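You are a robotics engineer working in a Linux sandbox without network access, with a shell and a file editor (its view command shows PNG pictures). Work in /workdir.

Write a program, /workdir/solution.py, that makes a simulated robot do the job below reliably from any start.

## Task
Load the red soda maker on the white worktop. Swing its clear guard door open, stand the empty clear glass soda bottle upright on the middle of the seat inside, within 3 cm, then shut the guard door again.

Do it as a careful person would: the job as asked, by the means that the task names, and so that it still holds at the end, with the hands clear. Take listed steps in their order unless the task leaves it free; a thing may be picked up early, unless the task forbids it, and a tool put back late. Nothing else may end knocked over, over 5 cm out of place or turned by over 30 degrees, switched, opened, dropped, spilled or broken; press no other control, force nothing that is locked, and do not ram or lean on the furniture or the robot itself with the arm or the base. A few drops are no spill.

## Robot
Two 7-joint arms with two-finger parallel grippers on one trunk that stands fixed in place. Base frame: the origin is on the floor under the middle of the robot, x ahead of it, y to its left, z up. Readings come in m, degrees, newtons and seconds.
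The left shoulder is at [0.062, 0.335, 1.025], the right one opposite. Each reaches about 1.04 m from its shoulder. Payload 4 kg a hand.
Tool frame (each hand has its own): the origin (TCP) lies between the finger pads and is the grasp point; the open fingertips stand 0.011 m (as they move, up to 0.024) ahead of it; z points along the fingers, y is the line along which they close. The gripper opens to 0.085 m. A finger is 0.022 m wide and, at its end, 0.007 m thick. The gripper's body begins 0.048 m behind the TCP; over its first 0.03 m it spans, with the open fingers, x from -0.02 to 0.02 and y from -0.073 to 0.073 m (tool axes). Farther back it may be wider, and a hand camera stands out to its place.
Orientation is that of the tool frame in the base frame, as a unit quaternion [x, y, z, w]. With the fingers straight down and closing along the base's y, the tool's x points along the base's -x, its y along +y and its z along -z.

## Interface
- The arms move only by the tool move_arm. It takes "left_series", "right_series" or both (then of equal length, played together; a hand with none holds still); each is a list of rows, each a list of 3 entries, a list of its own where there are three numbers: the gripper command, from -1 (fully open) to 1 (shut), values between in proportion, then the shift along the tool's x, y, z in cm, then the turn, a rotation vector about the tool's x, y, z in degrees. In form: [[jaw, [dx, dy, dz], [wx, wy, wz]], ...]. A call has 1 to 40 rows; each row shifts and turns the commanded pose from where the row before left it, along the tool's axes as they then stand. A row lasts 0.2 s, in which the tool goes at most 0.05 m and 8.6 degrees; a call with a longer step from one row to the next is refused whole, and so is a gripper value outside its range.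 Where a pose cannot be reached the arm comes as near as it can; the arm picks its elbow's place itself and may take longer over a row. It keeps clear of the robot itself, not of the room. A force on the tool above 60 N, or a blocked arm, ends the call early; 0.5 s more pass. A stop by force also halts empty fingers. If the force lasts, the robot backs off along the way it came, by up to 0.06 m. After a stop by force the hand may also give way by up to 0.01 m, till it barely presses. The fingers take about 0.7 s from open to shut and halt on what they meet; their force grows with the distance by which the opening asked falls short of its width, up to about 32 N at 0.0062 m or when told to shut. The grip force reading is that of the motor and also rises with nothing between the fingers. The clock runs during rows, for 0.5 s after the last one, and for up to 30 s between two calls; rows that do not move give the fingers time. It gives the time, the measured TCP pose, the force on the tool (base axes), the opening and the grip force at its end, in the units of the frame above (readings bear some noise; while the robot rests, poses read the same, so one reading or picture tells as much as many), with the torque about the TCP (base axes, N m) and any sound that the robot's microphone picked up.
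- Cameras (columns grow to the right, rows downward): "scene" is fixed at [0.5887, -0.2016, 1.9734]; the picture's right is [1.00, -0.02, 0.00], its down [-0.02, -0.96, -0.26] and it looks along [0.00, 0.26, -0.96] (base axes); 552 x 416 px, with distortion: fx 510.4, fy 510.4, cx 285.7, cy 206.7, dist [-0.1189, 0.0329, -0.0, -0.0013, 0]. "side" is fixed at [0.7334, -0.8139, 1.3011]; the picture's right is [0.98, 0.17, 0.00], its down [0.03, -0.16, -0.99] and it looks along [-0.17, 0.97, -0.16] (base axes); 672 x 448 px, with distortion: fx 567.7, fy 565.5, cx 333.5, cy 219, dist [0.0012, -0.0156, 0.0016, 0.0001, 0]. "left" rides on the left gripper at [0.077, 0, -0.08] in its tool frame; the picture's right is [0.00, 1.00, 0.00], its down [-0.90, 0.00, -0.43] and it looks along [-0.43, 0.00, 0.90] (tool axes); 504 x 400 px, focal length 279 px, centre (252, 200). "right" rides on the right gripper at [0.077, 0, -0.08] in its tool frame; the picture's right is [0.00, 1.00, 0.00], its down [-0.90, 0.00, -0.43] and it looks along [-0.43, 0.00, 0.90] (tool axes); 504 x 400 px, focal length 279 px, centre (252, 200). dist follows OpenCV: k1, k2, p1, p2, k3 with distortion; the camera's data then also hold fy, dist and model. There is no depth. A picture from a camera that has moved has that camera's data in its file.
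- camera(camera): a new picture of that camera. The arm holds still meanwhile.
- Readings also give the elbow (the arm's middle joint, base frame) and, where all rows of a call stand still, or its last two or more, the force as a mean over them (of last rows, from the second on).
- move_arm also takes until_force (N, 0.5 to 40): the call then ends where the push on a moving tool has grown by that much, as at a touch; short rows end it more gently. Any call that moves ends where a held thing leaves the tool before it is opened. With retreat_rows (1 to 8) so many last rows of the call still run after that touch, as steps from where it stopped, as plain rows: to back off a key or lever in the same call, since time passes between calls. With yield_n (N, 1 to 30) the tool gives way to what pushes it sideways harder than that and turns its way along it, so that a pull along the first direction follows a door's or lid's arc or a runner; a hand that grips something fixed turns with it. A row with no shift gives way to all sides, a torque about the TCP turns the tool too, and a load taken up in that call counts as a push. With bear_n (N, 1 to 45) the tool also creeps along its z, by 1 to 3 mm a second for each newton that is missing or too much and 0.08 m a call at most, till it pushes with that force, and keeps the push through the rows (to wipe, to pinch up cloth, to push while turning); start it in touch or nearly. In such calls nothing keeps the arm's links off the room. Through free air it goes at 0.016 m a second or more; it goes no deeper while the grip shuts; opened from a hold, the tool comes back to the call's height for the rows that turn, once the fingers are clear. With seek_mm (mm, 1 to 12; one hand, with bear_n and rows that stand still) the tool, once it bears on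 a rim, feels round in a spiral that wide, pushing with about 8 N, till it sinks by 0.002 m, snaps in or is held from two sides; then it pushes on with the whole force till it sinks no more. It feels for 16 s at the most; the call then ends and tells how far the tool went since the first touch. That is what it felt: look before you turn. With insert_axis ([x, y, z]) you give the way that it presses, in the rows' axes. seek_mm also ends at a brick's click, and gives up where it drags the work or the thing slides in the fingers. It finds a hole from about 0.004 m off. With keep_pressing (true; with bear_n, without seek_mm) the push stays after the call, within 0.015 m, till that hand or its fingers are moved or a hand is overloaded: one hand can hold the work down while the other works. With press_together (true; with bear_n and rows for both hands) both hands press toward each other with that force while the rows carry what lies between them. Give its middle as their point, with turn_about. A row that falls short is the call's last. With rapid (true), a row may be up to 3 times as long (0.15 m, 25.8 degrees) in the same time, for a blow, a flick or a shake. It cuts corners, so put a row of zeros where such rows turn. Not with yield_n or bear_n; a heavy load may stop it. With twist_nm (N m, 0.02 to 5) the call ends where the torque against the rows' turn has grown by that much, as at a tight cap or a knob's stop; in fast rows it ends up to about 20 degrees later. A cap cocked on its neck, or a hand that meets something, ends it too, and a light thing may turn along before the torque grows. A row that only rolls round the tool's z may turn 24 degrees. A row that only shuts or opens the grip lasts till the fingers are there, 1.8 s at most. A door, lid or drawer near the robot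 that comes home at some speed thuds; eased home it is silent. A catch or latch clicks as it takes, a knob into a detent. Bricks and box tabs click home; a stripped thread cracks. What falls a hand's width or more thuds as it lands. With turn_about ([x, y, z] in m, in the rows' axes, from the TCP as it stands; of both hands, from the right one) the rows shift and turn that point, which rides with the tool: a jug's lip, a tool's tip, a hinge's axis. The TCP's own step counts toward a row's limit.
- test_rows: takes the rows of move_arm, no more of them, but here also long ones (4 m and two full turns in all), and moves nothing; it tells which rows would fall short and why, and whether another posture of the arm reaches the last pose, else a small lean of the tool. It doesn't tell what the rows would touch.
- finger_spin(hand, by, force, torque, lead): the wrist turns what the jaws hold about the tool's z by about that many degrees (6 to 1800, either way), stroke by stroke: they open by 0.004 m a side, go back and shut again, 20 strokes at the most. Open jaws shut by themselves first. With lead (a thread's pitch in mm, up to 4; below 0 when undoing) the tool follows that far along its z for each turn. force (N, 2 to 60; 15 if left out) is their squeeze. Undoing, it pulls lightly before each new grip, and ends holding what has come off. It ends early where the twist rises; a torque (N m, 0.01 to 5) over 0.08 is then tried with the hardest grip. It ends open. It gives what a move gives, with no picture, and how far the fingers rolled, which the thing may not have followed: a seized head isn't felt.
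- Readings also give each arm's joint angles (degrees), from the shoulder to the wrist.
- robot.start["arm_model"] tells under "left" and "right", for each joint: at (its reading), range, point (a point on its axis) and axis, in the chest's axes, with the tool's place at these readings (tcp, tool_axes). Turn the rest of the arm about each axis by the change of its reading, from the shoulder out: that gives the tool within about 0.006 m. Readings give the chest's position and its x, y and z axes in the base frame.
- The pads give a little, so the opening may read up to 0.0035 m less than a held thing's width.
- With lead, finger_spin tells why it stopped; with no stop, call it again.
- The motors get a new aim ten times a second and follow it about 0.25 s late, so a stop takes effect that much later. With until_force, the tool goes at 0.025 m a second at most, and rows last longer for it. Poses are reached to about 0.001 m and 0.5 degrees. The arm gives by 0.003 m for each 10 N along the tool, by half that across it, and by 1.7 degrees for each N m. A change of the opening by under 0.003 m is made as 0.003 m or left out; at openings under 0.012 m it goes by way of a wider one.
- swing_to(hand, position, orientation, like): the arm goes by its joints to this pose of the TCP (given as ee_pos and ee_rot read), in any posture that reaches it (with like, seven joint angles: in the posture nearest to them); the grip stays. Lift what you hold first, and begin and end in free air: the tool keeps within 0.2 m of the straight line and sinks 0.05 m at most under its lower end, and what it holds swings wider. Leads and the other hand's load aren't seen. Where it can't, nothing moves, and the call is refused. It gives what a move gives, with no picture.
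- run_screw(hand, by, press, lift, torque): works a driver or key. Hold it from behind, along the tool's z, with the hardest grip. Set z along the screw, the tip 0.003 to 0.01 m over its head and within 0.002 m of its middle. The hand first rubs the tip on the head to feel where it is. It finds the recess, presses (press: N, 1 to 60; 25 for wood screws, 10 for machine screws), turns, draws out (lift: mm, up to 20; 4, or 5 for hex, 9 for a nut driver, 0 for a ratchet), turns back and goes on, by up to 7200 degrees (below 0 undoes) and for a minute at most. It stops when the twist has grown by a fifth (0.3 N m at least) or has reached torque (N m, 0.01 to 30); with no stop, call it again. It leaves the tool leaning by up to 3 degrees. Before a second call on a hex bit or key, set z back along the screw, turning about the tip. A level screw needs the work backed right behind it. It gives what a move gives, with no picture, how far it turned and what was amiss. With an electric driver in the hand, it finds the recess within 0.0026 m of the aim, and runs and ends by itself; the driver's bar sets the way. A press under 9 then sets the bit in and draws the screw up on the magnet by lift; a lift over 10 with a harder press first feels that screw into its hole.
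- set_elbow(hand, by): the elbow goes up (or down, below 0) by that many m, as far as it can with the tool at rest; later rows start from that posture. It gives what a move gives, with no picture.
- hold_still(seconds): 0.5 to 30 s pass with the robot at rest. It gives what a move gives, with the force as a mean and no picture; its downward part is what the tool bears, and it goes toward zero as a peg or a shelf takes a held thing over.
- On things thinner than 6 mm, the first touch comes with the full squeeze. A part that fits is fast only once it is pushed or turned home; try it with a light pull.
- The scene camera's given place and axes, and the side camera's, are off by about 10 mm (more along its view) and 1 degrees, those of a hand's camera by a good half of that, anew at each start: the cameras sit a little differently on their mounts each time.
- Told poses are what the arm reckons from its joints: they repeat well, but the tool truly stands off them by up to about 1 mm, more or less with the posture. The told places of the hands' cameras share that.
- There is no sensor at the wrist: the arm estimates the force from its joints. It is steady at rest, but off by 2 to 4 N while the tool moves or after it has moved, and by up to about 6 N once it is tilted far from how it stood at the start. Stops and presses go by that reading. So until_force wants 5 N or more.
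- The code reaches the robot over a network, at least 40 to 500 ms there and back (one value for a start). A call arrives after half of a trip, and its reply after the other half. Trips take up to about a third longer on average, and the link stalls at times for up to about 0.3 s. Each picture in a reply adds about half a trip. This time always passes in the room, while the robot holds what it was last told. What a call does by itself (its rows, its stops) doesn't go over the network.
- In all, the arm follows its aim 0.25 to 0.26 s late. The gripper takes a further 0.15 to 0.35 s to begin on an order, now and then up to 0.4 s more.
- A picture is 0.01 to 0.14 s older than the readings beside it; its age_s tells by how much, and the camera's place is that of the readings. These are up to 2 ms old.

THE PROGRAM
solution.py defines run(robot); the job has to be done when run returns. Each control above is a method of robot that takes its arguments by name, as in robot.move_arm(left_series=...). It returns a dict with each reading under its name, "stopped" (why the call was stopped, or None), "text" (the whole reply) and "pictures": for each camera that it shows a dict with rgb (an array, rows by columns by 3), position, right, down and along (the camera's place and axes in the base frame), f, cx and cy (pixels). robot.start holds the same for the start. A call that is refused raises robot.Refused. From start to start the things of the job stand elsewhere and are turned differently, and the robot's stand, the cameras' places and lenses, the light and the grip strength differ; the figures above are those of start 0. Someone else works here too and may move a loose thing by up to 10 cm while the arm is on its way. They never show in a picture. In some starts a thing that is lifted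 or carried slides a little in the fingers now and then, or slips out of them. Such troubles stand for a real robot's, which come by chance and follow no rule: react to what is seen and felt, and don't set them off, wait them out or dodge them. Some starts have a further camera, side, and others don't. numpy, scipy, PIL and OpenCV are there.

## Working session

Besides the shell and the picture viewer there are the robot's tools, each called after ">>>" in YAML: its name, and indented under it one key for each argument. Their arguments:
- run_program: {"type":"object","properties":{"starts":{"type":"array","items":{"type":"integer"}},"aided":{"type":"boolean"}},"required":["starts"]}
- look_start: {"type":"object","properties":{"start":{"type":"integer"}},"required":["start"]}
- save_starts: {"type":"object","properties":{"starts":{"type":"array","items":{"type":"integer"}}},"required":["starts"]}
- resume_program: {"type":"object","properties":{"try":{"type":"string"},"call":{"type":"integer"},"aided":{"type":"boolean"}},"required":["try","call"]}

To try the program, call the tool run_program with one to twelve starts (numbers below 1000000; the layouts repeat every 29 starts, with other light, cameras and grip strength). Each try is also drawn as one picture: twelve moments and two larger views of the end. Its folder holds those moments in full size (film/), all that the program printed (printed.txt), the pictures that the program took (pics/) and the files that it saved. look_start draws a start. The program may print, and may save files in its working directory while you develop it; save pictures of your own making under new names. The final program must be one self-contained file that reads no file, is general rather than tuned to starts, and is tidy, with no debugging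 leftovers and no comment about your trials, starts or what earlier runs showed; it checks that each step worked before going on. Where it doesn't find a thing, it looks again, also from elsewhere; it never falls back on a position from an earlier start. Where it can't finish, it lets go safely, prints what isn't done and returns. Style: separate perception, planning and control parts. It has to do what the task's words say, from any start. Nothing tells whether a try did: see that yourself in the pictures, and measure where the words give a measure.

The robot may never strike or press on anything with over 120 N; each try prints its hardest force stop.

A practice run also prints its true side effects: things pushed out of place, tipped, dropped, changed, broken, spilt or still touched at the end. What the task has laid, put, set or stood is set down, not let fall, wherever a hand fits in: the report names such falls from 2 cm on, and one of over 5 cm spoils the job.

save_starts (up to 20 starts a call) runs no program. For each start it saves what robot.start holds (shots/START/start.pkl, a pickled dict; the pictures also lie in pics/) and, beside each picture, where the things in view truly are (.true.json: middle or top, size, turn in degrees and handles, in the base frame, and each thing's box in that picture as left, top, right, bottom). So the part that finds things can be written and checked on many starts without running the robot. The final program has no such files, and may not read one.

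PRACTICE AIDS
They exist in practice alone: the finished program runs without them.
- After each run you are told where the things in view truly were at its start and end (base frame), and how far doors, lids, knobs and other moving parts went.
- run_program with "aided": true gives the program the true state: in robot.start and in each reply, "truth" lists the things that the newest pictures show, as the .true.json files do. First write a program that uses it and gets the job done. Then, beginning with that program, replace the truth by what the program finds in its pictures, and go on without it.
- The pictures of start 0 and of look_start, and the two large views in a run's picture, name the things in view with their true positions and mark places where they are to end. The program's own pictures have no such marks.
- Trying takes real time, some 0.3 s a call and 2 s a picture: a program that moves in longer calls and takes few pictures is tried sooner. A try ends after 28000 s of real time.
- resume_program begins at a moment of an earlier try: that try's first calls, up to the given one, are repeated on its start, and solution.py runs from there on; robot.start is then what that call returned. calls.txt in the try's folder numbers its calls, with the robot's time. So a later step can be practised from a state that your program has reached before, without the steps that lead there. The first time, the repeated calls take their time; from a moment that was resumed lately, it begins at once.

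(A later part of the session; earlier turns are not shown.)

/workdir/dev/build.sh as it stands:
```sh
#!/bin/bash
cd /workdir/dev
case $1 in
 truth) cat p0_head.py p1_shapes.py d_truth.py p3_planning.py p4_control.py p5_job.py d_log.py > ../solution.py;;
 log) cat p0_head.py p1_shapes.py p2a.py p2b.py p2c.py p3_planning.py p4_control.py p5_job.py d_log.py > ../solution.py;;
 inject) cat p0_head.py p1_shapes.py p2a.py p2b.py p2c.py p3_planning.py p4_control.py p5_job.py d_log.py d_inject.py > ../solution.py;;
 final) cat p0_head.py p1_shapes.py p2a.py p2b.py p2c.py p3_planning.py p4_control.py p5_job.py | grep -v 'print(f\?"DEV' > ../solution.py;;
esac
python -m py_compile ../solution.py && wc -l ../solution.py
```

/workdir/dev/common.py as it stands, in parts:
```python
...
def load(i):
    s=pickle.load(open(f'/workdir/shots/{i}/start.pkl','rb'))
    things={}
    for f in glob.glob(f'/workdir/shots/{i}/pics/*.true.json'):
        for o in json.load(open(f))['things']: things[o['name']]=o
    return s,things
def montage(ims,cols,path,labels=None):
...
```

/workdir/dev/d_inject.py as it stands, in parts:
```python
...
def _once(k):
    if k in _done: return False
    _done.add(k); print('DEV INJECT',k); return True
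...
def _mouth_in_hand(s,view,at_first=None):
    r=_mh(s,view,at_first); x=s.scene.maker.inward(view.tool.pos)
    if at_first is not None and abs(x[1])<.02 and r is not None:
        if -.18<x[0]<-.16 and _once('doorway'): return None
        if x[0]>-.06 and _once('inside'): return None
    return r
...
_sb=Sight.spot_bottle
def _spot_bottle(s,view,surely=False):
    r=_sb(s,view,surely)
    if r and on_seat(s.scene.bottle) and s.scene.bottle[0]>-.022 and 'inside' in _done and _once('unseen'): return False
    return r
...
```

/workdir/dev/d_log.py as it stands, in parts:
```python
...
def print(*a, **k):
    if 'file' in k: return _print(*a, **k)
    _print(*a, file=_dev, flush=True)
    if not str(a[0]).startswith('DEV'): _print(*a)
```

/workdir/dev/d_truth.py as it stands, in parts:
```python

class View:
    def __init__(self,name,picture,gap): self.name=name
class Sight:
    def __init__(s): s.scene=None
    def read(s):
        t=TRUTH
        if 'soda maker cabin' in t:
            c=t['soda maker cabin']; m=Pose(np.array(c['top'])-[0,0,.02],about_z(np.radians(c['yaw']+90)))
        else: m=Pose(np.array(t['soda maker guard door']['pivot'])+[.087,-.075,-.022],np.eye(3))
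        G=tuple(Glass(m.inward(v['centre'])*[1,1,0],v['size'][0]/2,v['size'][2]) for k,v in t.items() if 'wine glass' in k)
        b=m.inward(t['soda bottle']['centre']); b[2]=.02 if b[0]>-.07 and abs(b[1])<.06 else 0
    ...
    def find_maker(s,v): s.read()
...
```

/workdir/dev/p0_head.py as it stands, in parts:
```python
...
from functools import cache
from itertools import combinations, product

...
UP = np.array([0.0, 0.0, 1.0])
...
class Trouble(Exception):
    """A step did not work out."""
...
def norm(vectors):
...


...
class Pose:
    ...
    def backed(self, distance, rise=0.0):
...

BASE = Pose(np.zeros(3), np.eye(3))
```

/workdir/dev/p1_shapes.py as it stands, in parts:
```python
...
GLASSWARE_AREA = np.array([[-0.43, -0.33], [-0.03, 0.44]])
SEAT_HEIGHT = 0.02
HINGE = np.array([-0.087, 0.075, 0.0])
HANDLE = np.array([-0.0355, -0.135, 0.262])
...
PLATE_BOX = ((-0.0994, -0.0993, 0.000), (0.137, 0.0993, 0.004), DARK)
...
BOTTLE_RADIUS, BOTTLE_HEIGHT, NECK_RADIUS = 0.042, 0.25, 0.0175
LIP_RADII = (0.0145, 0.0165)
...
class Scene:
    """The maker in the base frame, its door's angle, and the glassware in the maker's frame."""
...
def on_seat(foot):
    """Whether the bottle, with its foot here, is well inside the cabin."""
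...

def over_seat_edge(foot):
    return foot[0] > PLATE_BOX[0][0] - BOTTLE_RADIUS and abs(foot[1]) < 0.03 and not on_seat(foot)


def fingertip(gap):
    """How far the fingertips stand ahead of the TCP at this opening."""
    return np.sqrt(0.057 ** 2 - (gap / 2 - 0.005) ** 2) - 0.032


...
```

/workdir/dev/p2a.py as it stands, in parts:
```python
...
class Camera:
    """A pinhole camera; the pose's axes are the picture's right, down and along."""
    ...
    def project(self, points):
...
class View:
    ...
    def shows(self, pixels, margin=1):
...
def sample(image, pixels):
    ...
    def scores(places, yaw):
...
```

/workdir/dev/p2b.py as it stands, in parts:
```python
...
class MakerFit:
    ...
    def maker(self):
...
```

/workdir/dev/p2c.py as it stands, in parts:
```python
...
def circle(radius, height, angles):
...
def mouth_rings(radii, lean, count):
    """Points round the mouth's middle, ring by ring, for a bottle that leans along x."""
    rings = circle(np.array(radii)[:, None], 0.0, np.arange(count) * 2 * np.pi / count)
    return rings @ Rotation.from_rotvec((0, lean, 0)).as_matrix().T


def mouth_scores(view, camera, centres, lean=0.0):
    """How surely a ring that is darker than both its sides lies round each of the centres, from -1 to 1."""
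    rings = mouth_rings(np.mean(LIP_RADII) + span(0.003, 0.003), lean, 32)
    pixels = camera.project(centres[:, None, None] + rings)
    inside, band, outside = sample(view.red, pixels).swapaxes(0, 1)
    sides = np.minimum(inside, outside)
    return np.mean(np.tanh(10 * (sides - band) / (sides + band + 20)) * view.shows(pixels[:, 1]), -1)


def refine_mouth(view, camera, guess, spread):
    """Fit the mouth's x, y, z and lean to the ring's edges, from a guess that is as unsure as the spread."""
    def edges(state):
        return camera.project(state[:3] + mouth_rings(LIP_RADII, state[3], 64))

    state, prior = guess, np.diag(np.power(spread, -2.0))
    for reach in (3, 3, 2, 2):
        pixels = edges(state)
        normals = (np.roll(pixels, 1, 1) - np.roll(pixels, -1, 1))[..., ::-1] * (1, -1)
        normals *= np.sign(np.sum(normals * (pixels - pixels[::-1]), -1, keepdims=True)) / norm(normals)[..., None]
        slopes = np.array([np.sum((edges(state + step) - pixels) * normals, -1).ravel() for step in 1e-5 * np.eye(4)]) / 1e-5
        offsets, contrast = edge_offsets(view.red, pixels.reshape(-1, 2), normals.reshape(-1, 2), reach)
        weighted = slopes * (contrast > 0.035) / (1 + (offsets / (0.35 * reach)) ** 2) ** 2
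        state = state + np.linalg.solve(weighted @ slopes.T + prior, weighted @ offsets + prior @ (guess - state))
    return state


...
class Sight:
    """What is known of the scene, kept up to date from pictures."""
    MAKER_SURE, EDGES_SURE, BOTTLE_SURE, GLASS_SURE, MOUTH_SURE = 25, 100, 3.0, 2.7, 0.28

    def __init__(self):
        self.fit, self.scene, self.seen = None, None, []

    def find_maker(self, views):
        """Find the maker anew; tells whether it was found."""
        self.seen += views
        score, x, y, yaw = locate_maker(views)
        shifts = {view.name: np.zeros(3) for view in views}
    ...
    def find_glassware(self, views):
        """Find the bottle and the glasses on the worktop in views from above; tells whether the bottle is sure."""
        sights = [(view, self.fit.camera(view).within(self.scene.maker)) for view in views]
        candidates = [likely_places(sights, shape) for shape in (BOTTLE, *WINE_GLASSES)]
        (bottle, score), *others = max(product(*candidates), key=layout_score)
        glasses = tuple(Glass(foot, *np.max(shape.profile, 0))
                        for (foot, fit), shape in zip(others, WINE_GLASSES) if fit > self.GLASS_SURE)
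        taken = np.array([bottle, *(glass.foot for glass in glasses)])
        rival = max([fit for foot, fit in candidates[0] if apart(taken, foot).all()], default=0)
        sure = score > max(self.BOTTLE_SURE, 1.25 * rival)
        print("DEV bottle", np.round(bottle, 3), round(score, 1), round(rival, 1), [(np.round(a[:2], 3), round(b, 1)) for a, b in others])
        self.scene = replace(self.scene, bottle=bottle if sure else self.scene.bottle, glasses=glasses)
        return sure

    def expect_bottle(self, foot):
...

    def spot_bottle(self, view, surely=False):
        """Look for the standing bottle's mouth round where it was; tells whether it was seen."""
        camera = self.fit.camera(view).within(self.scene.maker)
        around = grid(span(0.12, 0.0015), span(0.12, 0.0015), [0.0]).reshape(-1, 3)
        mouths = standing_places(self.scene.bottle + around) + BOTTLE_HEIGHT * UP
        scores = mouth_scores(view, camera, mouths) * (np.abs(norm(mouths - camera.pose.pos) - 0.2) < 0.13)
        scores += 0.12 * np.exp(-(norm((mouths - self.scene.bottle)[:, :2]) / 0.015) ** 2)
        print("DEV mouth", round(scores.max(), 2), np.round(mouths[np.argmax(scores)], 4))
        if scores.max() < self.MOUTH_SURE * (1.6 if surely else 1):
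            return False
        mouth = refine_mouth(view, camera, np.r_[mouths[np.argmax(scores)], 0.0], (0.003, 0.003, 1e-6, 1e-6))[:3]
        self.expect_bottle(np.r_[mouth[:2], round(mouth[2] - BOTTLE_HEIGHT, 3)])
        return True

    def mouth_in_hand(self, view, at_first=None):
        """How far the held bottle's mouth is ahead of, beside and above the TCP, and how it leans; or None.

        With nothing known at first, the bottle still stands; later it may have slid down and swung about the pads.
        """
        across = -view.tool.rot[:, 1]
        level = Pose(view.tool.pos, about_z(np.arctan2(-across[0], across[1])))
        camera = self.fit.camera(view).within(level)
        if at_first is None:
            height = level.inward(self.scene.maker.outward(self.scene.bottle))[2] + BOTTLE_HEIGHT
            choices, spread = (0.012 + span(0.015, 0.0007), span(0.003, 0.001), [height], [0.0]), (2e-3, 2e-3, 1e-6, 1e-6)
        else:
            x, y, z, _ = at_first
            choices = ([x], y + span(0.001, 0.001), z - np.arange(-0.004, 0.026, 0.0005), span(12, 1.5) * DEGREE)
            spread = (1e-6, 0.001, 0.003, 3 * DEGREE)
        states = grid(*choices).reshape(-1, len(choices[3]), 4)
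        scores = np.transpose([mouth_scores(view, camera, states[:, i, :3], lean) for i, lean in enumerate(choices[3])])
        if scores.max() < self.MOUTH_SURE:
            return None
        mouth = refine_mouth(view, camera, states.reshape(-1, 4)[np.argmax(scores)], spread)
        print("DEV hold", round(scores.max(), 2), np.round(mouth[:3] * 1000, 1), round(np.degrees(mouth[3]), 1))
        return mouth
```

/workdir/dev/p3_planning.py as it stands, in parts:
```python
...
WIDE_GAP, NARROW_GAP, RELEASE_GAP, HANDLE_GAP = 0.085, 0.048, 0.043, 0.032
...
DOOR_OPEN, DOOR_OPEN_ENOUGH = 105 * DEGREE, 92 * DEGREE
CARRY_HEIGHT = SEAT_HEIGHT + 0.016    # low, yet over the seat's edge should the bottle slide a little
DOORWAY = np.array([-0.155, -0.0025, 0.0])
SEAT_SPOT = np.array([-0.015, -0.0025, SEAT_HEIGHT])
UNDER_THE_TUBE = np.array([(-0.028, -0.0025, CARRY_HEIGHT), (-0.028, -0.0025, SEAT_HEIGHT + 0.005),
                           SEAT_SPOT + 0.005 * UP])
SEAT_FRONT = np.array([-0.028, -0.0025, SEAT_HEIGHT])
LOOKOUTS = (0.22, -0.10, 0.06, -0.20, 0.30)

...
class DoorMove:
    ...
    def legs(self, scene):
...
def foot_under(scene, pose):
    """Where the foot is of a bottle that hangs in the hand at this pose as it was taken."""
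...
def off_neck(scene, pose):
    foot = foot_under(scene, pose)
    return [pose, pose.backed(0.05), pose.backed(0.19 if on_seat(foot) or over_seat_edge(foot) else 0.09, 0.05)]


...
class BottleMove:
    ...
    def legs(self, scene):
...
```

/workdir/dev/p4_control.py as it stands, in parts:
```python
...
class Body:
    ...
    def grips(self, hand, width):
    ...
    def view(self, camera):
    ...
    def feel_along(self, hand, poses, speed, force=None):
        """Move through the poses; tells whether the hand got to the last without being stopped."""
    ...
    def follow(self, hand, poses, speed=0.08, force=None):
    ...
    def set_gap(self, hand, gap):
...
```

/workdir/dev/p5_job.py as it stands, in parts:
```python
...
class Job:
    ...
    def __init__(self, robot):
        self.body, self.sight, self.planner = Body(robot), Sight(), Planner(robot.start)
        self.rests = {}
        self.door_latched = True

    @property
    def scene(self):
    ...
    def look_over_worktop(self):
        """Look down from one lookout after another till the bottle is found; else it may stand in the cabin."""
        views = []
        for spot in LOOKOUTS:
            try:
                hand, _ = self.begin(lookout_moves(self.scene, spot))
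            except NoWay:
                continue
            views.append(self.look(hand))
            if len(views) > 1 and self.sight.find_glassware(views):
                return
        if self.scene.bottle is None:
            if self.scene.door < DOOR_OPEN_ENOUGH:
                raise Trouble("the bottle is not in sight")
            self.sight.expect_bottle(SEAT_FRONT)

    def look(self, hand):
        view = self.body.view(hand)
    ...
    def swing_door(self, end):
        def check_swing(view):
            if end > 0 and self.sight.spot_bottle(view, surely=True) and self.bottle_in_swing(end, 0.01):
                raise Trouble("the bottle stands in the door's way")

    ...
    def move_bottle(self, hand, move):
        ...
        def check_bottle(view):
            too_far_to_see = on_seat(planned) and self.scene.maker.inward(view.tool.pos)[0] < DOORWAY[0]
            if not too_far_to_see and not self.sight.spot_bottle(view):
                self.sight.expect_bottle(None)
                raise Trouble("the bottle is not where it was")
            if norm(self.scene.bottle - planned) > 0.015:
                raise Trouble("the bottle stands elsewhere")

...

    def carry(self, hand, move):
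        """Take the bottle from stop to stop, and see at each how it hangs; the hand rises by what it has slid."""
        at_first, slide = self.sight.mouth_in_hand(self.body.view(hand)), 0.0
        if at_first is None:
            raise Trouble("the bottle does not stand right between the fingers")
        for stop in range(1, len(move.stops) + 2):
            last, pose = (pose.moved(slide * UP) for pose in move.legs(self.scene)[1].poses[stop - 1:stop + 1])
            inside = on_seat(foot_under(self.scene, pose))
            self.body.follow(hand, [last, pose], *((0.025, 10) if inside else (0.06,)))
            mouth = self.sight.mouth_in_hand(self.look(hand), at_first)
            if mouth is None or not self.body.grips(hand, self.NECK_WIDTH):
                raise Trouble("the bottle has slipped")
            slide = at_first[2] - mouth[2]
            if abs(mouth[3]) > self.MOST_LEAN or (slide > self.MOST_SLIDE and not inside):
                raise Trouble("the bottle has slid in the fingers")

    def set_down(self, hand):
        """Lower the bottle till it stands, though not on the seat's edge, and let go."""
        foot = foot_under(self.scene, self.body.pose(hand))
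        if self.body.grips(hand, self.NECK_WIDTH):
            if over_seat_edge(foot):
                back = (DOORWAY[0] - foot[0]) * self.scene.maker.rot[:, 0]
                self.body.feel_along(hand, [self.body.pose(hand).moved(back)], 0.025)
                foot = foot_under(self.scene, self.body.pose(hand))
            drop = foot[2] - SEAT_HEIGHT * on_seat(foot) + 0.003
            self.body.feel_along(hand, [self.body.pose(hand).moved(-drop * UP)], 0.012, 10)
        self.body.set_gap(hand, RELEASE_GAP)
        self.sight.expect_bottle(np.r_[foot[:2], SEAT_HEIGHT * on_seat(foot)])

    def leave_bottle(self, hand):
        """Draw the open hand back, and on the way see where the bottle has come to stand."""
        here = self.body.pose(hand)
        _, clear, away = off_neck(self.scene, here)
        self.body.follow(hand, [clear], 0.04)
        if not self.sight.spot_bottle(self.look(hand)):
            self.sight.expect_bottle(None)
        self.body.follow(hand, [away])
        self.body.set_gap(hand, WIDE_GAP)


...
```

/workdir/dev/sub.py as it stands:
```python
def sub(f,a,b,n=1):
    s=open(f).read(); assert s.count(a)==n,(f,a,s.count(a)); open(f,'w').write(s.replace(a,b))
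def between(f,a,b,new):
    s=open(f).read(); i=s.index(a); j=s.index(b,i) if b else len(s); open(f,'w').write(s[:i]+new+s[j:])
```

View /workdir/view/a.png

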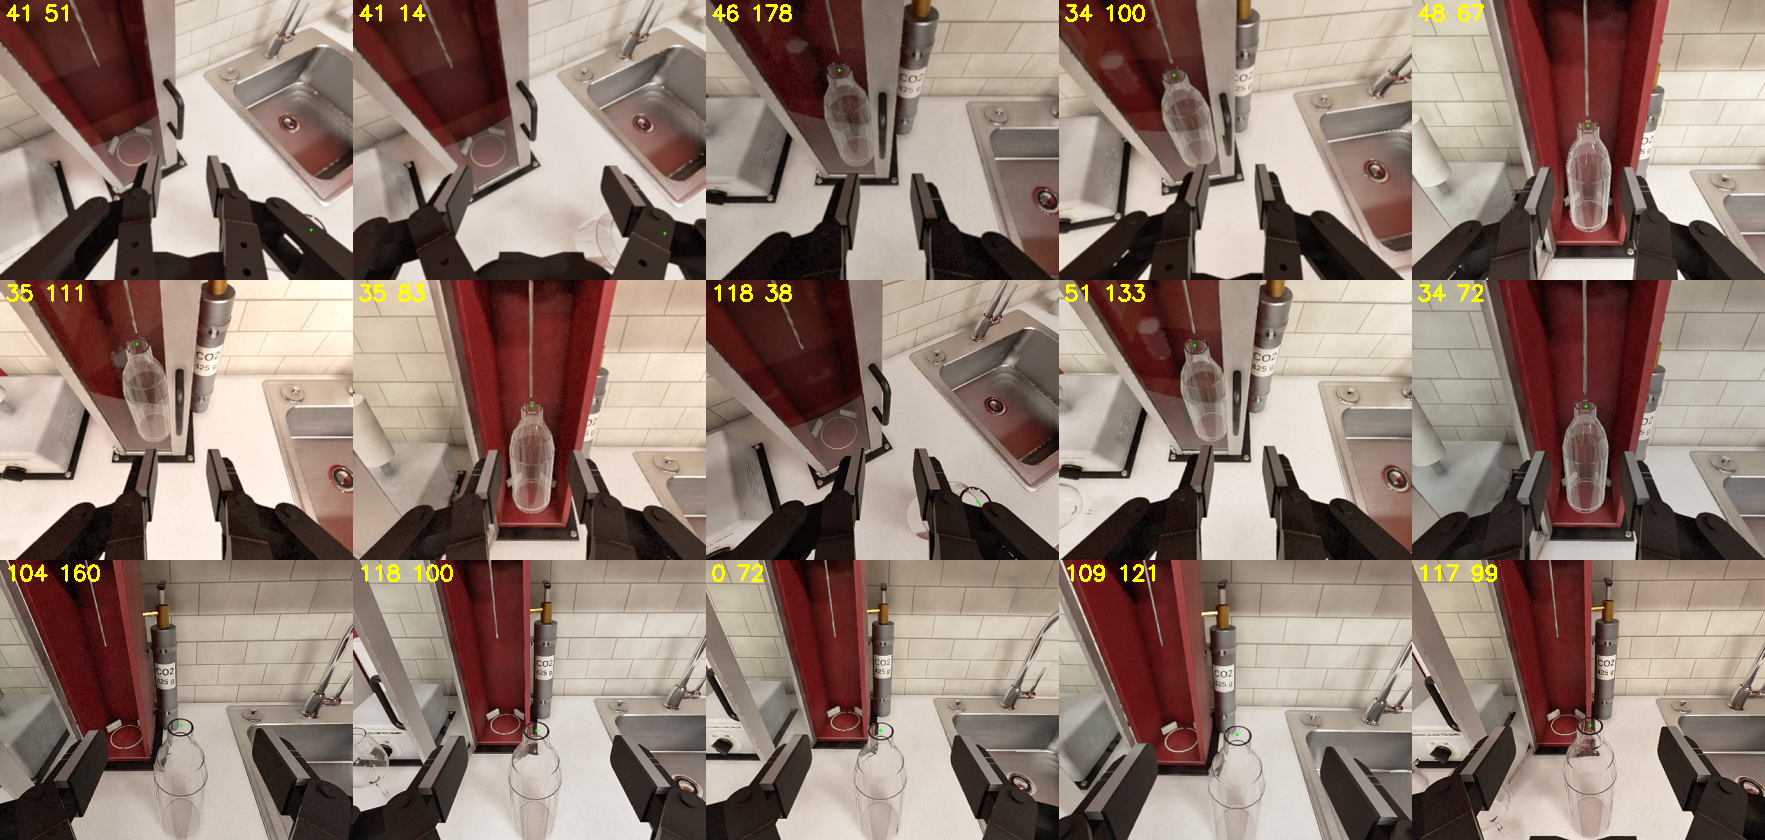

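```bash
cd /workdir/dev; cat > /tmp/e.py <<'EOF'
import sys; sys.path.insert(0,'/workdir/dev')
from sub import *
between('p2c.py','def mouth_scores(','def refine_mouth(','''def ring_normals(pixels, other):
    """Normals of a ring in the picture that point away from the other ring, and how far that lies from it."""
    normals = (np.roll(pixels, 1, -2) - np.roll(pixels, -1, -2))[..., ::-1] * (1, -1)
    normals /= norm(normals)[..., None] + 1e-9
    distance = np.sum(normals * (pixels - other), -1, keepdims=True)
    return normals * np.sign(distance), np.abs(distance)


def mouth_scores(view, camera, centres, lean=0.0):
    """How surely a ring that is darker than both its sides, or glints, lies round each centre, from -1 to 1."""
    rings = mouth_rings(np.mean(LIP_RADII) + np.array([0, 0.003]), lean, 32)
    ring, beside = camera.project(rings[:, None] + centres[:, None])
    normals, distance = ring_normals(ring, beside)
    band, *sides = (sample(view.red, ring + side * np.maximum(distance, 2) * normals) for side in (0, -1, 1))
    dark, glint = (np.tanh(10 * (a - b) / (a + b + 20))
                   for a, b in ((np.minimum(*sides), band), (band, np.maximum(*sides))))
    return np.mean(np.maximum(dark, np.minimum(2 * glint - 1, 0.5)) * view.shows(ring), -1)


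''')
sub('p2c.py','''        normals = (np.roll(pixels, 1, 1) - np.roll(pixels, -1, 1))[..., ::-1] * (1, -1)
        normals *= np.sign(np.sum(normals * (pixels - pixels[::-1]), -1, keepdims=True)) / norm(normals)[..., None]
        slopes = np.array([np.sum((edges(state + step) - pixels) * normals, -1).ravel() for step in 1e-5 * np.eye(4)]) / 1e-5
''','''        normals, _ = ring_normals(pixels, pixels[::-1])
        moved = np.array([edges(state + step) for step in 1e-5 * np.eye(4)])
        slopes = np.sum((moved - pixels) * normals, -1).reshape(4, -1) / 1e-5
''')
sub('p2c.py','''    MAKER_SURE, EDGES_SURE, BOTTLE_SURE, GLASS_SURE, MOUTH_SURE = 25, 100, 3.0, 2.7, 0.28
''','''    MAKER_SURE, EDGES_SURE = 25, 100
    BOTTLE_SURE, GLASS_SURE = 3.0, 2.7
    MOUTH_SURE, EXPECTED_MOUTH_SURE = 0.5, 0.25
''')
sub('p2c.py','''        (bottle, score), *others = max(product(*candidates), key=layout_score)
''','''        candidates[0].append((UP, self.BOTTLE_SURE))    # the bottle may not be on the worktop at all
        (bottle, score), *others = max(product(*candidates), key=layout_score)
''')
sub('p2c.py','for foot, fit in candidates[0] if','for foot, fit in candidates[0][:-1] if')
sub('p2c.py','def spot_bottle(self, view, surely=False):','def spot_bottle(self, view):')
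sub('p2c.py','''        scores += 0.12 * np.exp(-(norm((mouths - self.scene.bottle)[:, :2]) / 0.015) ** 2)
''','''        expected = np.exp(-(norm((mouths - self.scene.bottle)[:, :2]) / 0.02) ** 2)
        scores += (self.MOUTH_SURE - self.EXPECTED_MOUTH_SURE) * expected
''')
sub('p2c.py','if scores.max() < self.MOUTH_SURE * (1.6 if surely else 1):','if scores.max() < self.MOUTH_SURE:')
sub('p2c.py','''        if scores.max() < self.MOUTH_SURE:
            return None''','''        if scores.max() < self.EXPECTED_MOUTH_SURE:
            return None''')
sub('p5_job.py','spot_bottle(view, surely=True)','spot_bottle(view)')
sub('d_inject.py','(s,view,surely=False)','(s,view)'); sub('d_inject.py','(s,view,surely)','(s,view)')

between('p1_shapes.py','def over_seat_edge(','def fingertip(','''def over_plate(foot):
    """Whether the bottle, with its foot here, reaches over the plate in front of the cabin or is inside."""
    return foot[0] > PLATE_BOX[0][0] - BOTTLE_RADIUS and abs(foot[1]) < 0.03


''')
between('p3_planning.py','DOORWAY = ','LOOKOUTS = ','''DOORWAY, SEAT_FRONT, SEAT_SPOT = np.array([(-0.175, -0.0025, 0.0), (-0.028, -0.0025, SEAT_HEIGHT),
                                           (-0.015, -0.0025, SEAT_HEIGHT)])
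WAY_IN = (*(np.array([x, DOORWAY[1], CARRY_HEIGHT]) for x in (-0.122, -0.092, -0.060, SEAT_FRONT[0])),
          SEAT_FRONT + 0.005 * UP, SEAT_SPOT + 0.005 * UP)    # the last stretch is low, to pass under the gas tube
''')
sub('p3_planning.py','UNDER_THE_TUBE','WAY_IN',2)
sub('p3_planning.py','''    foot = foot_under(scene, pose)
    return [pose, pose.backed(0.05), pose.backed(0.19 if on_seat(foot) or over_seat_edge(foot) else 0.09, 0.05)]''',
'''    return [pose, pose.backed(0.05), pose.backed(0.19 if over_plate(foot_under(scene, pose)) else 0.09, 0.05)]''')

between('p5_job.py','    def carry(','    def leave_bottle(','''    def carry(self, hand, move):
        """Take the bottle from stop to stop, and see at each how it hangs; the hand rises by what it has slid.

        A bottle that hangs badly is set down to be taken anew, unless its foot is over the seat already.
        """
        at_first, slide = self.sight.mouth_in_hand(self.body.view(hand)), 0.0
        if at_first is None:
            raise Trouble("the bottle does not stand right between the fingers")
        for stop in range(1, len(move.stops) + 2):
            last, pose = (pose.moved(slide * UP) for pose in move.legs(self.scene)[1].poses[stop - 1:stop + 1])
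            foot = foot_under(self.scene, pose)
            self.body.follow(hand, [last, pose], *((0.025, 10) if over_plate(foot) else (0.06,)))
            mouth = self.sight.mouth_in_hand(self.look(hand), at_first)
            if mouth is None or not self.body.grips(hand, self.NECK_WIDTH):
                raise Trouble("the bottle has slipped")
            slide = at_first[2] - mouth[2]
            over_seat = over_plate(foot) and foot[0] > SEAT_EDGE - BOTTLE_RADIUS
            if not over_seat and (slide > self.MOST_SLIDE or abs(mouth[3]) > self.MOST_LEAN):
                raise Trouble("the bottle has slid in the fingers")

    def set_down(self, hand):
        """Lower the bottle till it stands, though not near the seat's edge, and let go."""
        foot = foot_under(self.scene, self.body.pose(hand))
        if self.body.grips(hand, self.NECK_WIDTH):
            if over_plate(foot) and foot[0] < SEAT_EDGE / 2 and foot[2] > SEAT_HEIGHT + 0.01:
                back = (DOORWAY[0] - foot[0]) * self.scene.maker.rot[:, 0]
                self.body.feel_along(hand, [self.body.pose(hand).moved(back)], 0.025)
                foot = foot_under(self.scene, self.body.pose(hand))
            drop = foot[2] - SEAT_HEIGHT * on_seat(foot) + 0.003
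            self.body.feel_along(hand, [self.body.pose(hand).moved(-drop * UP)], 0.012, 10)
        self.body.set_gap(hand, RELEASE_GAP)
        self.sight.expect_bottle(np.r_[foot[:2], SEAT_HEIGHT * on_seat(foot)])

''')
sub('p1_shapes.py','SEAT_HEIGHT = 0.02\n','SEAT_HEIGHT, SEAT_EDGE = 0.02, -0.075\n')
sub('p5_job.py','''        if self.scene.bottle is None:
            if self.scene.door < DOOR_OPEN_ENOUGH:
                raise Trouble("the bottle is not in sight")
            self.sight.expect_bottle(SEAT_FRONT)
''','''        if self.scene.bottle is None:
            place = next(self.dark_places)
            if on_seat(place) and self.scene.door < DOOR_OPEN_ENOUGH:
                raise Trouble("the bottle is not in sight")
            self.sight.expect_bottle(place)
''')
sub('p5_job.py','''"""Look down from one lookout after another till the bottle is found; else it may stand in the cabin."""''',
'''"""Look down from one lookout after another till the bottle is found.

        It hardly shows against the dark cabin, so failing that it is sought from close by, in front and inside.
        """''')
sub('p5_job.py','''        self.door_latched = True

''','''        self.dark_places = cycle((DOORWAY, SEAT_FRONT))
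        self.door_latched = True

''')
sub('p0_head.py','combinations, product','combinations, cycle, product')
sub('d_inject.py','''if -.18<x[0]<-.16 and _once('doorway')''','''if -.09<x[0]<-.06 and _once('doorway')''')
sub('d_inject.py','''if x[0]>-.06 and _once('inside')''','''if x[0]>-.05 and _once('inside')''')
sub('d_inject.py','''    return r
Sight.spot_bottle''','''    if r and abs(s.scene.bottle[0]+.175)<.02 and 'doorway' in _done and _once('unseen0'): return False
    return r
Sight.spot_bottle''')
EOF
python /tmp/e.py; cat > t27.py <<'EOF'
exec(open('tload.py').read())
import io,contextlib
class V(View):
    def __init__(s,rgb,cam):
        s.rgb=rgb.astype(np.float32); s.size=np.array(rgb.shape[1::-1]); s.red,s.green=(cv2.GaussianBlur(s.rgb[...,i],(0,0),.7) for i in (0,1)); s.cam=cam
class F:
    def camera(s,v): return v.cam
rng=np.random.default_rng(0); R=[]
for d in pickle.load(open(f'spot{sys.argv[1]}.pkl','rb')):
    if d['held'] or d['tilt']>1 or d['run']<'016': continue
    v=V(d['rgb'],Camera(Pose(*d['cam'][:2]),*d['cam'][2:])); m=d['mouth']; foot=np.r_[m[:2],.02*(m[0]>-.06)]
    row=[d['run'],d['n'],'in' if m[0]>-.06 else 'door' if m[0]>-.18 and abs(m[1])<.03 else 'out',round(d['gap'],3)]
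    for off in (0.003,0.08):
        a=rng.uniform(0,6.3); S=Sight(); S.fit=F(); S.scene=Scene(BASE,0,foot+off*np.array([np.cos(a),np.sin(a),0]))
        with contextlib.redirect_stdout(io.StringIO()) as o: ok=S.spot_bottle(v)
        row+=[float(o.getvalue().split()[2]),round(1000*norm((S.scene.bottle-foot)[:2])) if ok else None]
    R.append(row)
for r in R:
    if r[3]>.04 and (r[5] is None or r[5]>5 or r[4]<.75) or (r[5] or 0)>5 or (r[7] or 0)>5: print(r)
print(len(R))
EOF
(python t27.py 0 > /tmp/a.txt 2>&1 & python t27.py 1 > /tmp/b.txt 2>&1; wait); cat /tmp/a.txt /tmp/b.txt
```

```text
['017_start102', 73, 'out', 0.085, 0.72, 4, 0.49, None]
['017_start104', 46, 'out', 0.043, 0.58, 6, 0.47, None]
['017_start104', 77, 'out', 0.085, 0.91, 6, 0.61, 6]
['017_start104', 81, 'out', 0.085, 0.98, 6, 0.71, 6]
['017_start104', 93, 'out', 0.043, 0.99, 6, 0.84, 6]
['018_start117', 73, 'out', 0.085, 0.59, 2, 0.45, None]
['018_start117', 262, 'in', 0.044, 0.73, 3, 0.51, 2]
['018_start120', 128, 'door', 0.043, 0.61, 3, 0.5, None]
['018_start120', 459, 'in', 0.043, 0.3, None, 0.12, None]
['018_start120', 516, 'in', 0.043, 0.29, None, 0.07, None]
114
['016_start6', 81, 'in', 0.043, 0.77, 6, 0.51, 6]
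['018_start118', 116, 'door', 0.043, 0.74, 1, 0.63, 1]
['018_start118', 203, 'in', 0.043, 0.73, 7, 0.5, 7]
['018_start118', 205, 'in', 0.043, 0.79, 7, 0.63, 6]
['018_start118', 207, 'in', 0.043, 0.8, 5, 0.51, 6]
['018_start118', 217, 'in', 0.044, 0.63, 8, 0.54, 7]
['018_start118', 250, 'in', 0.085, 0.25, None, 0.05, None]
['018_start118', 304, 'in', 0.043, 0.55, 2, 0.44, None]
90
```

```bash
cd /workdir/dev; python t20.py 2>&1 | cut -c1-260
```

```text
start0 [[12.5 -0.6  9. ] 0.0] (0.82)0/-0,x0,t1/0 (0.8)0/0,x0,t-0/1 (0.73)-0/0,x0,t1/1 (0.69)-0/0,x0,t1/0 (0.68)-0/-0,x0,t1/1 (0.68)0/0,x0,t1/0
start28 [[11.3 -0.3  9.6] 0.0] (0.49)12/11,x0,t7/6 (0.5)13/10,x0,t6/5 (0.26)13/7,x-0,t12/17 (0.29)2/7,x-0,t-10/21 none (0.3)-2/2,x-0,t2/25
start35 [[12.3 -0.1 10. ] 0.0] (0.65)1/1,x0,t2/1 (0.67)1/1,x0,t2/0 (0.66)1/1,x0,t2/0 (0.64)1/0,x0,t2/1 (0.62)1/0,x0,t2/0 (0.62)1/0,x0,t2/0
start41 [[12.6  0.   9. ] 0.0] none (0.3)-2/12,x0,t6/5 none none none none
start46 [[12.5 -0.1  8.6] -0.0] (0.65)3/2,x-0,t0/0 (0.62)3/2,x-0,t-1/0
start46 [[14.6  0.5  8.6] -0.0] (0.44)11/11,x0,t2/5 (0.57)11/12,x-0,t3/3 none none (0.3)-1/3,x-0,t5/24
start46 [[3.9 1.7 9.3] -0.0] (0.58)-1/0,x0,t-6/4 (0.58)-1/1,x0,t-6/4 (0.55)-1/1,x-0,t-3/4 (0.5)5/6,x0,t-3/3 (0.54)4/7,x-0,t-2/2 (0.55)4/7,x-0,t-3/2
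start51 [[14.2 -0.1  8.8] 0.0] (0.62)0/-0,x0,t2/1 (0.64)1/0,x0,t-1/0
start51 [[12.7 -0.   9.8] -0.0] (0.87)0/0,x0,t-1/0 (0.88)0/-0,x0,t-0/1 (0.76)0/-0,x0,t-1/1 (0.79)0/0,x0,t-1/0 (0.77)-0/-0,x0,t2/0 (0.77)-0/0,x0,t2/0
start3 [[13.6 -0.6  8.9] 0.0] (0.91)0/-1,x0,t1/1 (0.87)-0/0,x0,t1/0
start3 [[13.6 -0.2  8.3] 0.0] (0.68)1/0,x-0,t-1/0 (0.7)1/-0,x-0,t-2/0 (0.73)1/0,x-0,t-2/0 (0.74)1/-1,x-0,t-2/0 (0.7)1/0,x-0,t-1/0 (0.72)1/0,x-0,t-2/0
start34 [[15.7 -0.3  8.9] -0.0] (0.74)0/-1,x0,t0/1 (0.75)0/0,x0,t0/0 (0.73)0/1,x0,t-1/1 (0.72)0/-1,x0,t-0/1 (0.73)0/1,x0,t-0/1 (0.73)0/0,x0,t-0/1
start38 [[12.7  0.2  9.2] 0.0] (0.79)-0/1,x0,t3/0 (0.78)0/0,x0,t1/0 (0.81)-1/-1,x0,t3/0 (0.81)-0/-1,x0,t2/0 (0.78)-0/-0,x0,t2/0 (0.78)-0/0,x0,t1/0
start45 [[13.2  0.8  9. ] 0.0] (0.74)0/0,x0,t2/0 (0.82)9/8,x-0,t-2/0 (0.6)9/7,x0,t-0/1 (0.53)9/8,x0,t1/0 (0.56)9/8,x-0,t-2/0 (0.5)8/7,x-0,t-1/0
start48 [[12.5 -0.   8.8] 0.0] (0.73)0/-1,x0,t1/0 (0.75)0/-1,x0,t0/0 (0.7)1/-0,x0,t0/0 (0.7)0/-0,x0,t0/0 (0.69)0/-0,x0,t0/0 (0.7)0/0,x0,t0/0
start54 [[14.5  0.   9.3] -0.0] (0.77)1/1,x0,t-0/1 (0.81)0/0,x0,t1/0 (0.83)0/-0,x0,t1/0 (0.84)0/-1,x0,t1/0 (0.85)0/0,x0,t1/0 (0.85)0/-1,x0,t1/0
```

```bash
cd /workdir/dev; cat > t28.py <<'EOF'
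exec(open('tload.py').read())
D={(d['run'],d['n']):d for k in (0,1) for d in pickle.load(open(f'spot{k}.pkl','rb'))}
ims=[];lab=[]
for k in [k for k in D if k[0]=='018_start120' and k[1]>400 and not D[k]['held'] and D[k]['gap']>.04]+[('018_start118',304),('018_start118',217),('017_start104',46)]:
    d=D[k]; cam=Camera(Pose(*d['cam'][:2]),*d['cam'][2:]); im=(255*(d['rgb']/255)**.7).astype(np.uint8); c=cam.project(d['mouth']); x,y=np.clip(c.round().astype(int)-60,0,[384,280])
    im=cv2.resize(im[y:y+120,x:x+120],None,fx=3,fy=3,interpolation=cv2.INTER_CUBIC)
    for p in cam.project(d['mouth']+mouth_rings([.0155],0,12))[0]: cv2.circle(im,tuple(((p-(x,y))*3+1).round().astype(int).tolist()),1,(0,255,0),-1)
    ims.append(im); lab.append(f'{k[0][9:]} {k[1]} {norm(d["mouth"]-cam.pose.pos):.2f}')
montage(ims,4,'../view/a.png',lab)
EOF
python t28.py
```

```text
(no output)
```

View /workdir/view/a.png

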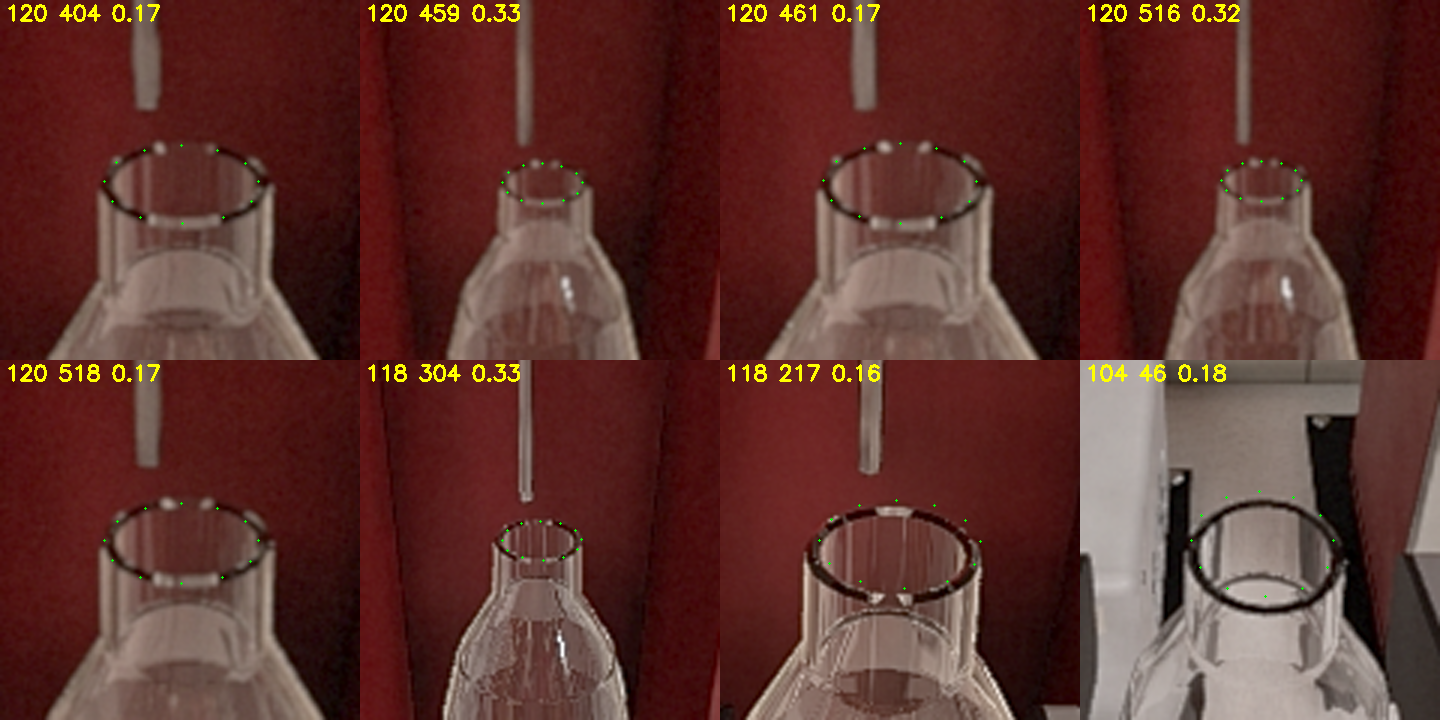

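```bash
cd /workdir/dev; cat > /tmp/e.py <<'EOF'
import sys; sys.path.insert(0,'/workdir/dev')
from sub import *
sub('p2c.py','MOUTH_SURE, EXPECTED_MOUTH_SURE = 0.5, 0.25','MOUTH_SURE, EXPECTED_MOUTH_SURE, HELD_MOUTH_SURE = 0.5, 0.25, 0.35')
sub('p2c.py','''        if scores.max() < self.EXPECTED_MOUTH_SURE:
            return None''','''        if scores.max() < self.HELD_MOUTH_SURE:
            return None''')
EOF
python /tmp/e.py; ./build.sh inject
```

```text
1599 ../solution.py
```

>>> run_program:
  starts: [121,123,124]
  aided: true

```text
start 121: the program ran to its end; ended at 637 s after 369 calls; force stops 0; side effects: none; picture: runs/019_start121/film.png
truly, at the start (base frame, m): soda maker guard door middle [0.833, -0.007, 1.16], turned to 0.0 degrees (shut 0.0, open 110.0); soda bottle middle [0.729, -0.221, 1.035], turned 95.0 degrees; soda maker cabin top [0.915, 0.0, 0.93], turned -90.0 degrees; spotted red wine glass middle [0.625, 0.179, 1.017], turned 15.0 degrees; spotted white wine glass middle [0.625, 0.049, 1.007], turned 143.0 degrees
truly, at the end (base frame, m): soda maker guard door middle [0.833, -0.007, 1.16], turned to 0.0 degrees (shut 0.0, open 110.0); soda bottle middle [0.905, -0.003, 1.055], turned 95.0 degrees
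truly, parts that move: soda maker guard door turns from 0 (shut) to 110 (open) degrees: 0 at the start, 0 to 107 on the way, 0 at the end; soda maker gas key slides from 0 (shut) to 3 (open) mm: -0 at the start, -0 to -0 on the way, -0 at the end; soda maker clamp lever turns from 0 (shut) to 85 (open) degrees: 0 at the start, 0 to 0 on the way, 0 at the end; polishing mop turns from 0 (shut) to 360 (open) degrees: 0 at the start, 0 to 0 on the way, 0 at the end; glass polisher power switch turns from 0 (shut) to 70 (open) degrees: 0 at the start, 0 to 0 on the way, 0 at the end; soda maker head slides from 0 (shut) to 179 (open) mm: 0 at the start, 0 to 0 on the way, 0 at the end; gas cylinder valve turns from 0 (shut) to 90 (open) degrees: 0 at the start, 0 to 0 on the way, 0 at the end; tap spout turns from 0 (shut) to 60 (open) degrees: 0 at the start, 0 to 0 on the way, 0 at the end
Looking again: the soda maker is not in sight.
Looking again: the bottle stands elsewhere.
Looking again: the bottle has slipped.
Looking again: the bottle has slipped.
Looking again: the bottle is not where it was.

start 123: the program ran to its end; ended at 855 s after 432 calls; force stops 0; side effects: none; picture: runs/019_start123/film.png
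truly, at the start (base frame, m): soda maker guard door middle [0.883, -0.057, 1.16], turned to 0.0 degrees (shut 0.0, open 110.0); soda bottle middle [0.649, -0.184, 1.035], turned 164.0 degrees; soda maker cabin top [0.965, -0.05, 0.93], turned -90.0 degrees; spotted red wine glass middle [0.675, 0.195, 1.017], turned 15.0 degrees; spotted white wine glass middle [0.675, 0.065, 1.007], turned 143.0 degrees
truly, at the end (base frame, m): soda maker guard door middle [0.883, -0.057, 1.16], turned to 0.0 degrees (shut 0.0, open 110.0); soda bottle middle [0.955, -0.053, 1.055], turned 146.0 degrees
truly, parts that move: soda maker guard door turns from 0 (shut) to 110 (open) degrees: 0 at the start, 0 to 105.6 on the way, 0 at the end; soda maker gas key slides from 0 (shut) to 3 (open) mm: -0 at the start, -0 to -0 on the way, -0 at the end; soda maker head slides from 0 (shut) to 179 (open) mm: 0 at the start, 0 to 0 on the way, 0 at the end; polishing mop turns from 0 (shut) to 360 (open) degrees: 0 at the start, 0 to 0 on the way, 0 at the end; glass polisher power switch turns from 0 (shut) to 70 (open) degrees: 0 at the start, 0 to 0 on the way, 0 at the end; gas cylinder valve turns from 0 (shut) to 90 (open) degrees: 0 at the start, 0 to 0 on the way, 0 at the end
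Looking again: the soda maker is not in sight.
Looking again: the bottle stands elsewhere.
Looking again: the bottle has slipped.
Looking again: the right arm was stopped (stopped in row 5 (right hand): the held thing left the tool; the commanded pose is now the measured one).
Looking again: the bottle has slipped.
Looking again: the bottle is not where it was.
Looking again: the bottle stands elsewhere.

start 124: the program ran to its end; ended at 838 s after 477 calls; force stops 0; side effects: none; picture: runs/019_start124/film.png
truly, at the start (base frame, m): soda maker guard door middle [0.833, -0.007, 1.16], turned to 0.0 degrees (shut 0.0, open 110.0); soda bottle middle [0.685, -0.067, 1.035], turned -165.0 degrees; soda maker cabin top [0.915, 0.0, 0.93], turned -90.0 degrees; spotted white wine glass middle [0.69, 0.22, 1.007], turned 143.0 degrees
truly, at the end (base frame, m): soda maker guard door middle [0.833, -0.007, 1.16], turned to 0.0 degrees (shut 0.0, open 110.0); soda bottle middle [0.905, -0.004, 1.055], turned 165.0 degrees
truly, parts that move: soda maker guard door turns from 0 (shut) to 110 (open) degrees: 0 at the start, 0 to 105.4 on the way, 0 at the end; soda maker gas key slides from 0 (shut) to 3 (open) mm: -0 at the start, -0 to -0 on the way, -0 at the end; soda maker clamp lever turns from 0 (shut) to 85 (open) degrees: 0 at the start, 0 to 0 on the way, 0 at the end; soda maker head slides from 0 (shut) to 179 (open) mm: 0 at the start, 0 to 0 on the way, 0 at the end; gas cylinder valve turns from 0 (shut) to 90 (open) degrees: 0 at the start, 0 to 0 on the way, 0 at the end; polishing mop turns from 0 (shut) to 360 (open) degrees: 0 at the start, 0 to 0 on the way, 0 at the end; glass polisher power switch turns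 from 0 (shut) to 70 (open) degrees: 0 at the start, 0 to 0 on the way, 0 at the end
Looking again: the soda maker is not in sight.
Looking again: the bottle has slid in the fingers.
Looking again: the bottle stands elsewhere.
Looking again: the bottle has slipped.
Looking again: the bottle has slipped.
Looking again: the bottle is not where it was.
```

```bash
cd /workdir/dev; cat > sumrun.sh <<'EOF'
#!/bin/bash
for d in /workdir/runs/$1_*; do echo "== ${d##*/} $(tail -1 $d/calls.txt | cut -c1-14) $(grep -h 'DEV cpu' $d/dev.txt | cut -c5-)"
grep -E 'DEV (bottle|hold|mouth|INJ)|Looking|Not done' $d/dev.txt | sed 's/array//g; s/np.float64//g' | python -c "
import sys,re
o=[]
for l in sys.stdin:
    n=re.findall(r'-?\d+\.?\d*',l)
    if 'DEV bottle' in l: o.append(f'B{n[3]}/{n[4]},{n[7]},{n[10]}')
    elif 'DEV mouth' in l: o.append('m'+n[0])
    elif 'DEV hold' in l: o.append(f'h{n[0]}z{float(n[3]):.0f}t{float(n[4]):.0f}')
    elif 'INJ' in l: o.append('INJ')
    else: o.append('<'+l[15:50].strip()+'>')
print(' '.join(o))"
done
EOF
chmod +x sumrun.sh; ./sumrun.sh 019; ./build.sh log
```

```text
== 019_start121 369 636.6 s ca cpu 65
INJ <the soda maker is not in sight.> B4.4/2.0,8.5,7.7 m0.84 m0.64 m0.25 B4.8/2.4,9.0,6.5 INJ m0.93 <the bottle stands elsewhere.> B5.1/2.1,7.9,6.6 m1.24 m1.25 m1.25 h0.91z9t0 h0.93z9t2 h0.9z9t2 h0.59z6t2 h0.62z6t2 h0.63z6t1 h0.54z4t1 INJ m0.9 INJ <the bottle has slipped.> B3.1/2.0,6.8,7.1 m0.9 m0.92 m1.05 h0.8z9t0 h0.84z9t2 h0.84z9t3 h0.6z2t2 h0.58z2t-0 h0.54z2t2 h0.46z2t2 h0.47z2t2 INJ m1.0 <the bottle has slipped.> m1.09 m0.86 h0.6z9t0 h0.68z9t3 h0.68z9t2 m0.99 INJ B3.0/1.9,8.0,6.4 B3.0/2.3,10.2,8.9 B3.0/2.2,10.8,9.1 B3.0/2.3,10.6,9.5 m0.24 <the bottle is not where it was.> B3.0/1.9,8.4,6.4 B3.0/2.0,9.8,8.9 B3.0/2.3,10.7,8.6 B3.0/2.4,11.3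,9.4 m0.77 m0.82 h0.62z10t0 h0.69z10t2 h0.64z10t3 m0.91
== 019_start123 432 854.5 s ca cpu 94
INJ <the soda maker is not in sight.> B3.9/1.9,7.4,5.8 m0.25 m0.25 m0.25 B4.0/1.8,6.2,4.9 INJ m0.71 <the bottle stands elsewhere.> B3.3/2.0,5.7,3.9 m0.87 m1.18 m1.07 h0.81z9t0 h0.81z9t2 h0.73z9t3 h0.71z8t2 h0.67z8t1 h0.66z9t1 h0.64z9t2 INJ m0.7 INJ <the bottle has slipped.> B3.0/2.4,6.9,4.9 B3.0/2.8,8.9,5.9 B3.0/2.9,10.3,6.4 B4.5/2.3,10.5,6.8 m0.81 m1.08 m1.04 h0.83z9t0 m0.88 <the right arm was stopped (stopped> B3.0/2.9,7.1,4.3 B3.0/2.8,8.6,5.6 B3.1/2.3,10.3,5.8 m0.83 m1.15 m0.98 h0.83z9t0 h0.86z10t2 h0.84z10t2 h0.74z9t2 h0.76z9t2 h0.77z9t1 h0.78z9t2 h0.79z9t2 INJ m0.98 <the bottle has slipped.> m1.09 m0.79 h0.77z9t0 h0.77z8t2 h0.71z8t1 m1.03 INJ B3.0/1.8,6.5,4.3 B3.0/1.9,7.5,5.2 B3.0/2.2,8.4,6.4 B3.0/2.4,9.1,6.9 m0.3 <the bottle is not where it was.> B3.0/1.9,6.3,4.4 B3.0/2.2,7.7,5.5 B3.0/2.2,8.6,6.0 B3.0/2.3,9.6,7.1 m0.92 m0.91 <the bottle stands elsewhere.>
== 019_start124 477 838.1 s ca cpu 94
INJ <the soda maker is not in sight.> B4.5/1.7,3.9,3.9 m0.97 m1.24 m0.98 h0.78z9t0 h0.68z12t-10 m0.88 <the bottle has slid in the fingers.> B3.9/2.0,4.5,4.1 m1.0 m1.25 m0.98 h0.81z9t0 h0.71z10t2 h0.73z10t2 h0.73z10t2 m0.91 B6.0/2.2,4.6,4.0 m1.21 m1.16 m0.25 B5.0/2.1,4.1,4.2 INJ m0.5 <the bottle stands elsewhere.> B5.9/1.9,4.3,4.2 m1.24 m1.25 m1.0 h0.71z9t0 h0.75z9t2 h0.84z9t2 h0.8z8t1 h0.71z8t0 h0.7z9t2 h0.79z9t1 INJ m0.91 INJ <the bottle has slipped.> B3.0/2.5,4.1,4.3 B3.0/2.6,5.1,4.9 B3.0/2.6,5.1,4.4 B4.1/2.6,6.4,6.2 m0.84 m1.2 m1.0 h0.79z9t0 h0.84z9t1 h0.78z10t3 h0.7z10t2 h0.68z9t0 h0.66z10t1 h0.65z10t1 h0.69z10t1 INJ m0.97 <the bottle has slipped.> m1.11 m0.94 h0.55z8t0 h0.69z9t2 h0.7z9t2 m0.98 INJ B3.0/2.0,4.6,4.2 B3.0/2.3,5.6,5.1 B3.0/2.4,5.4,4.9 B3.0/2.6,6.5,6.3 m0.35 <the bottle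 is not where it was.> B3.0/2.0,4.3,4.0 B3.0/2.2,5.3,5.0 B3.0/2.5,5.5,4.3 B3.0/2.6,6.7,6.1 m0.86 m0.8 h0.61z9t0 h0.61z9t2 h0.6z9t1 m1.06
1564 ../solution.py
```

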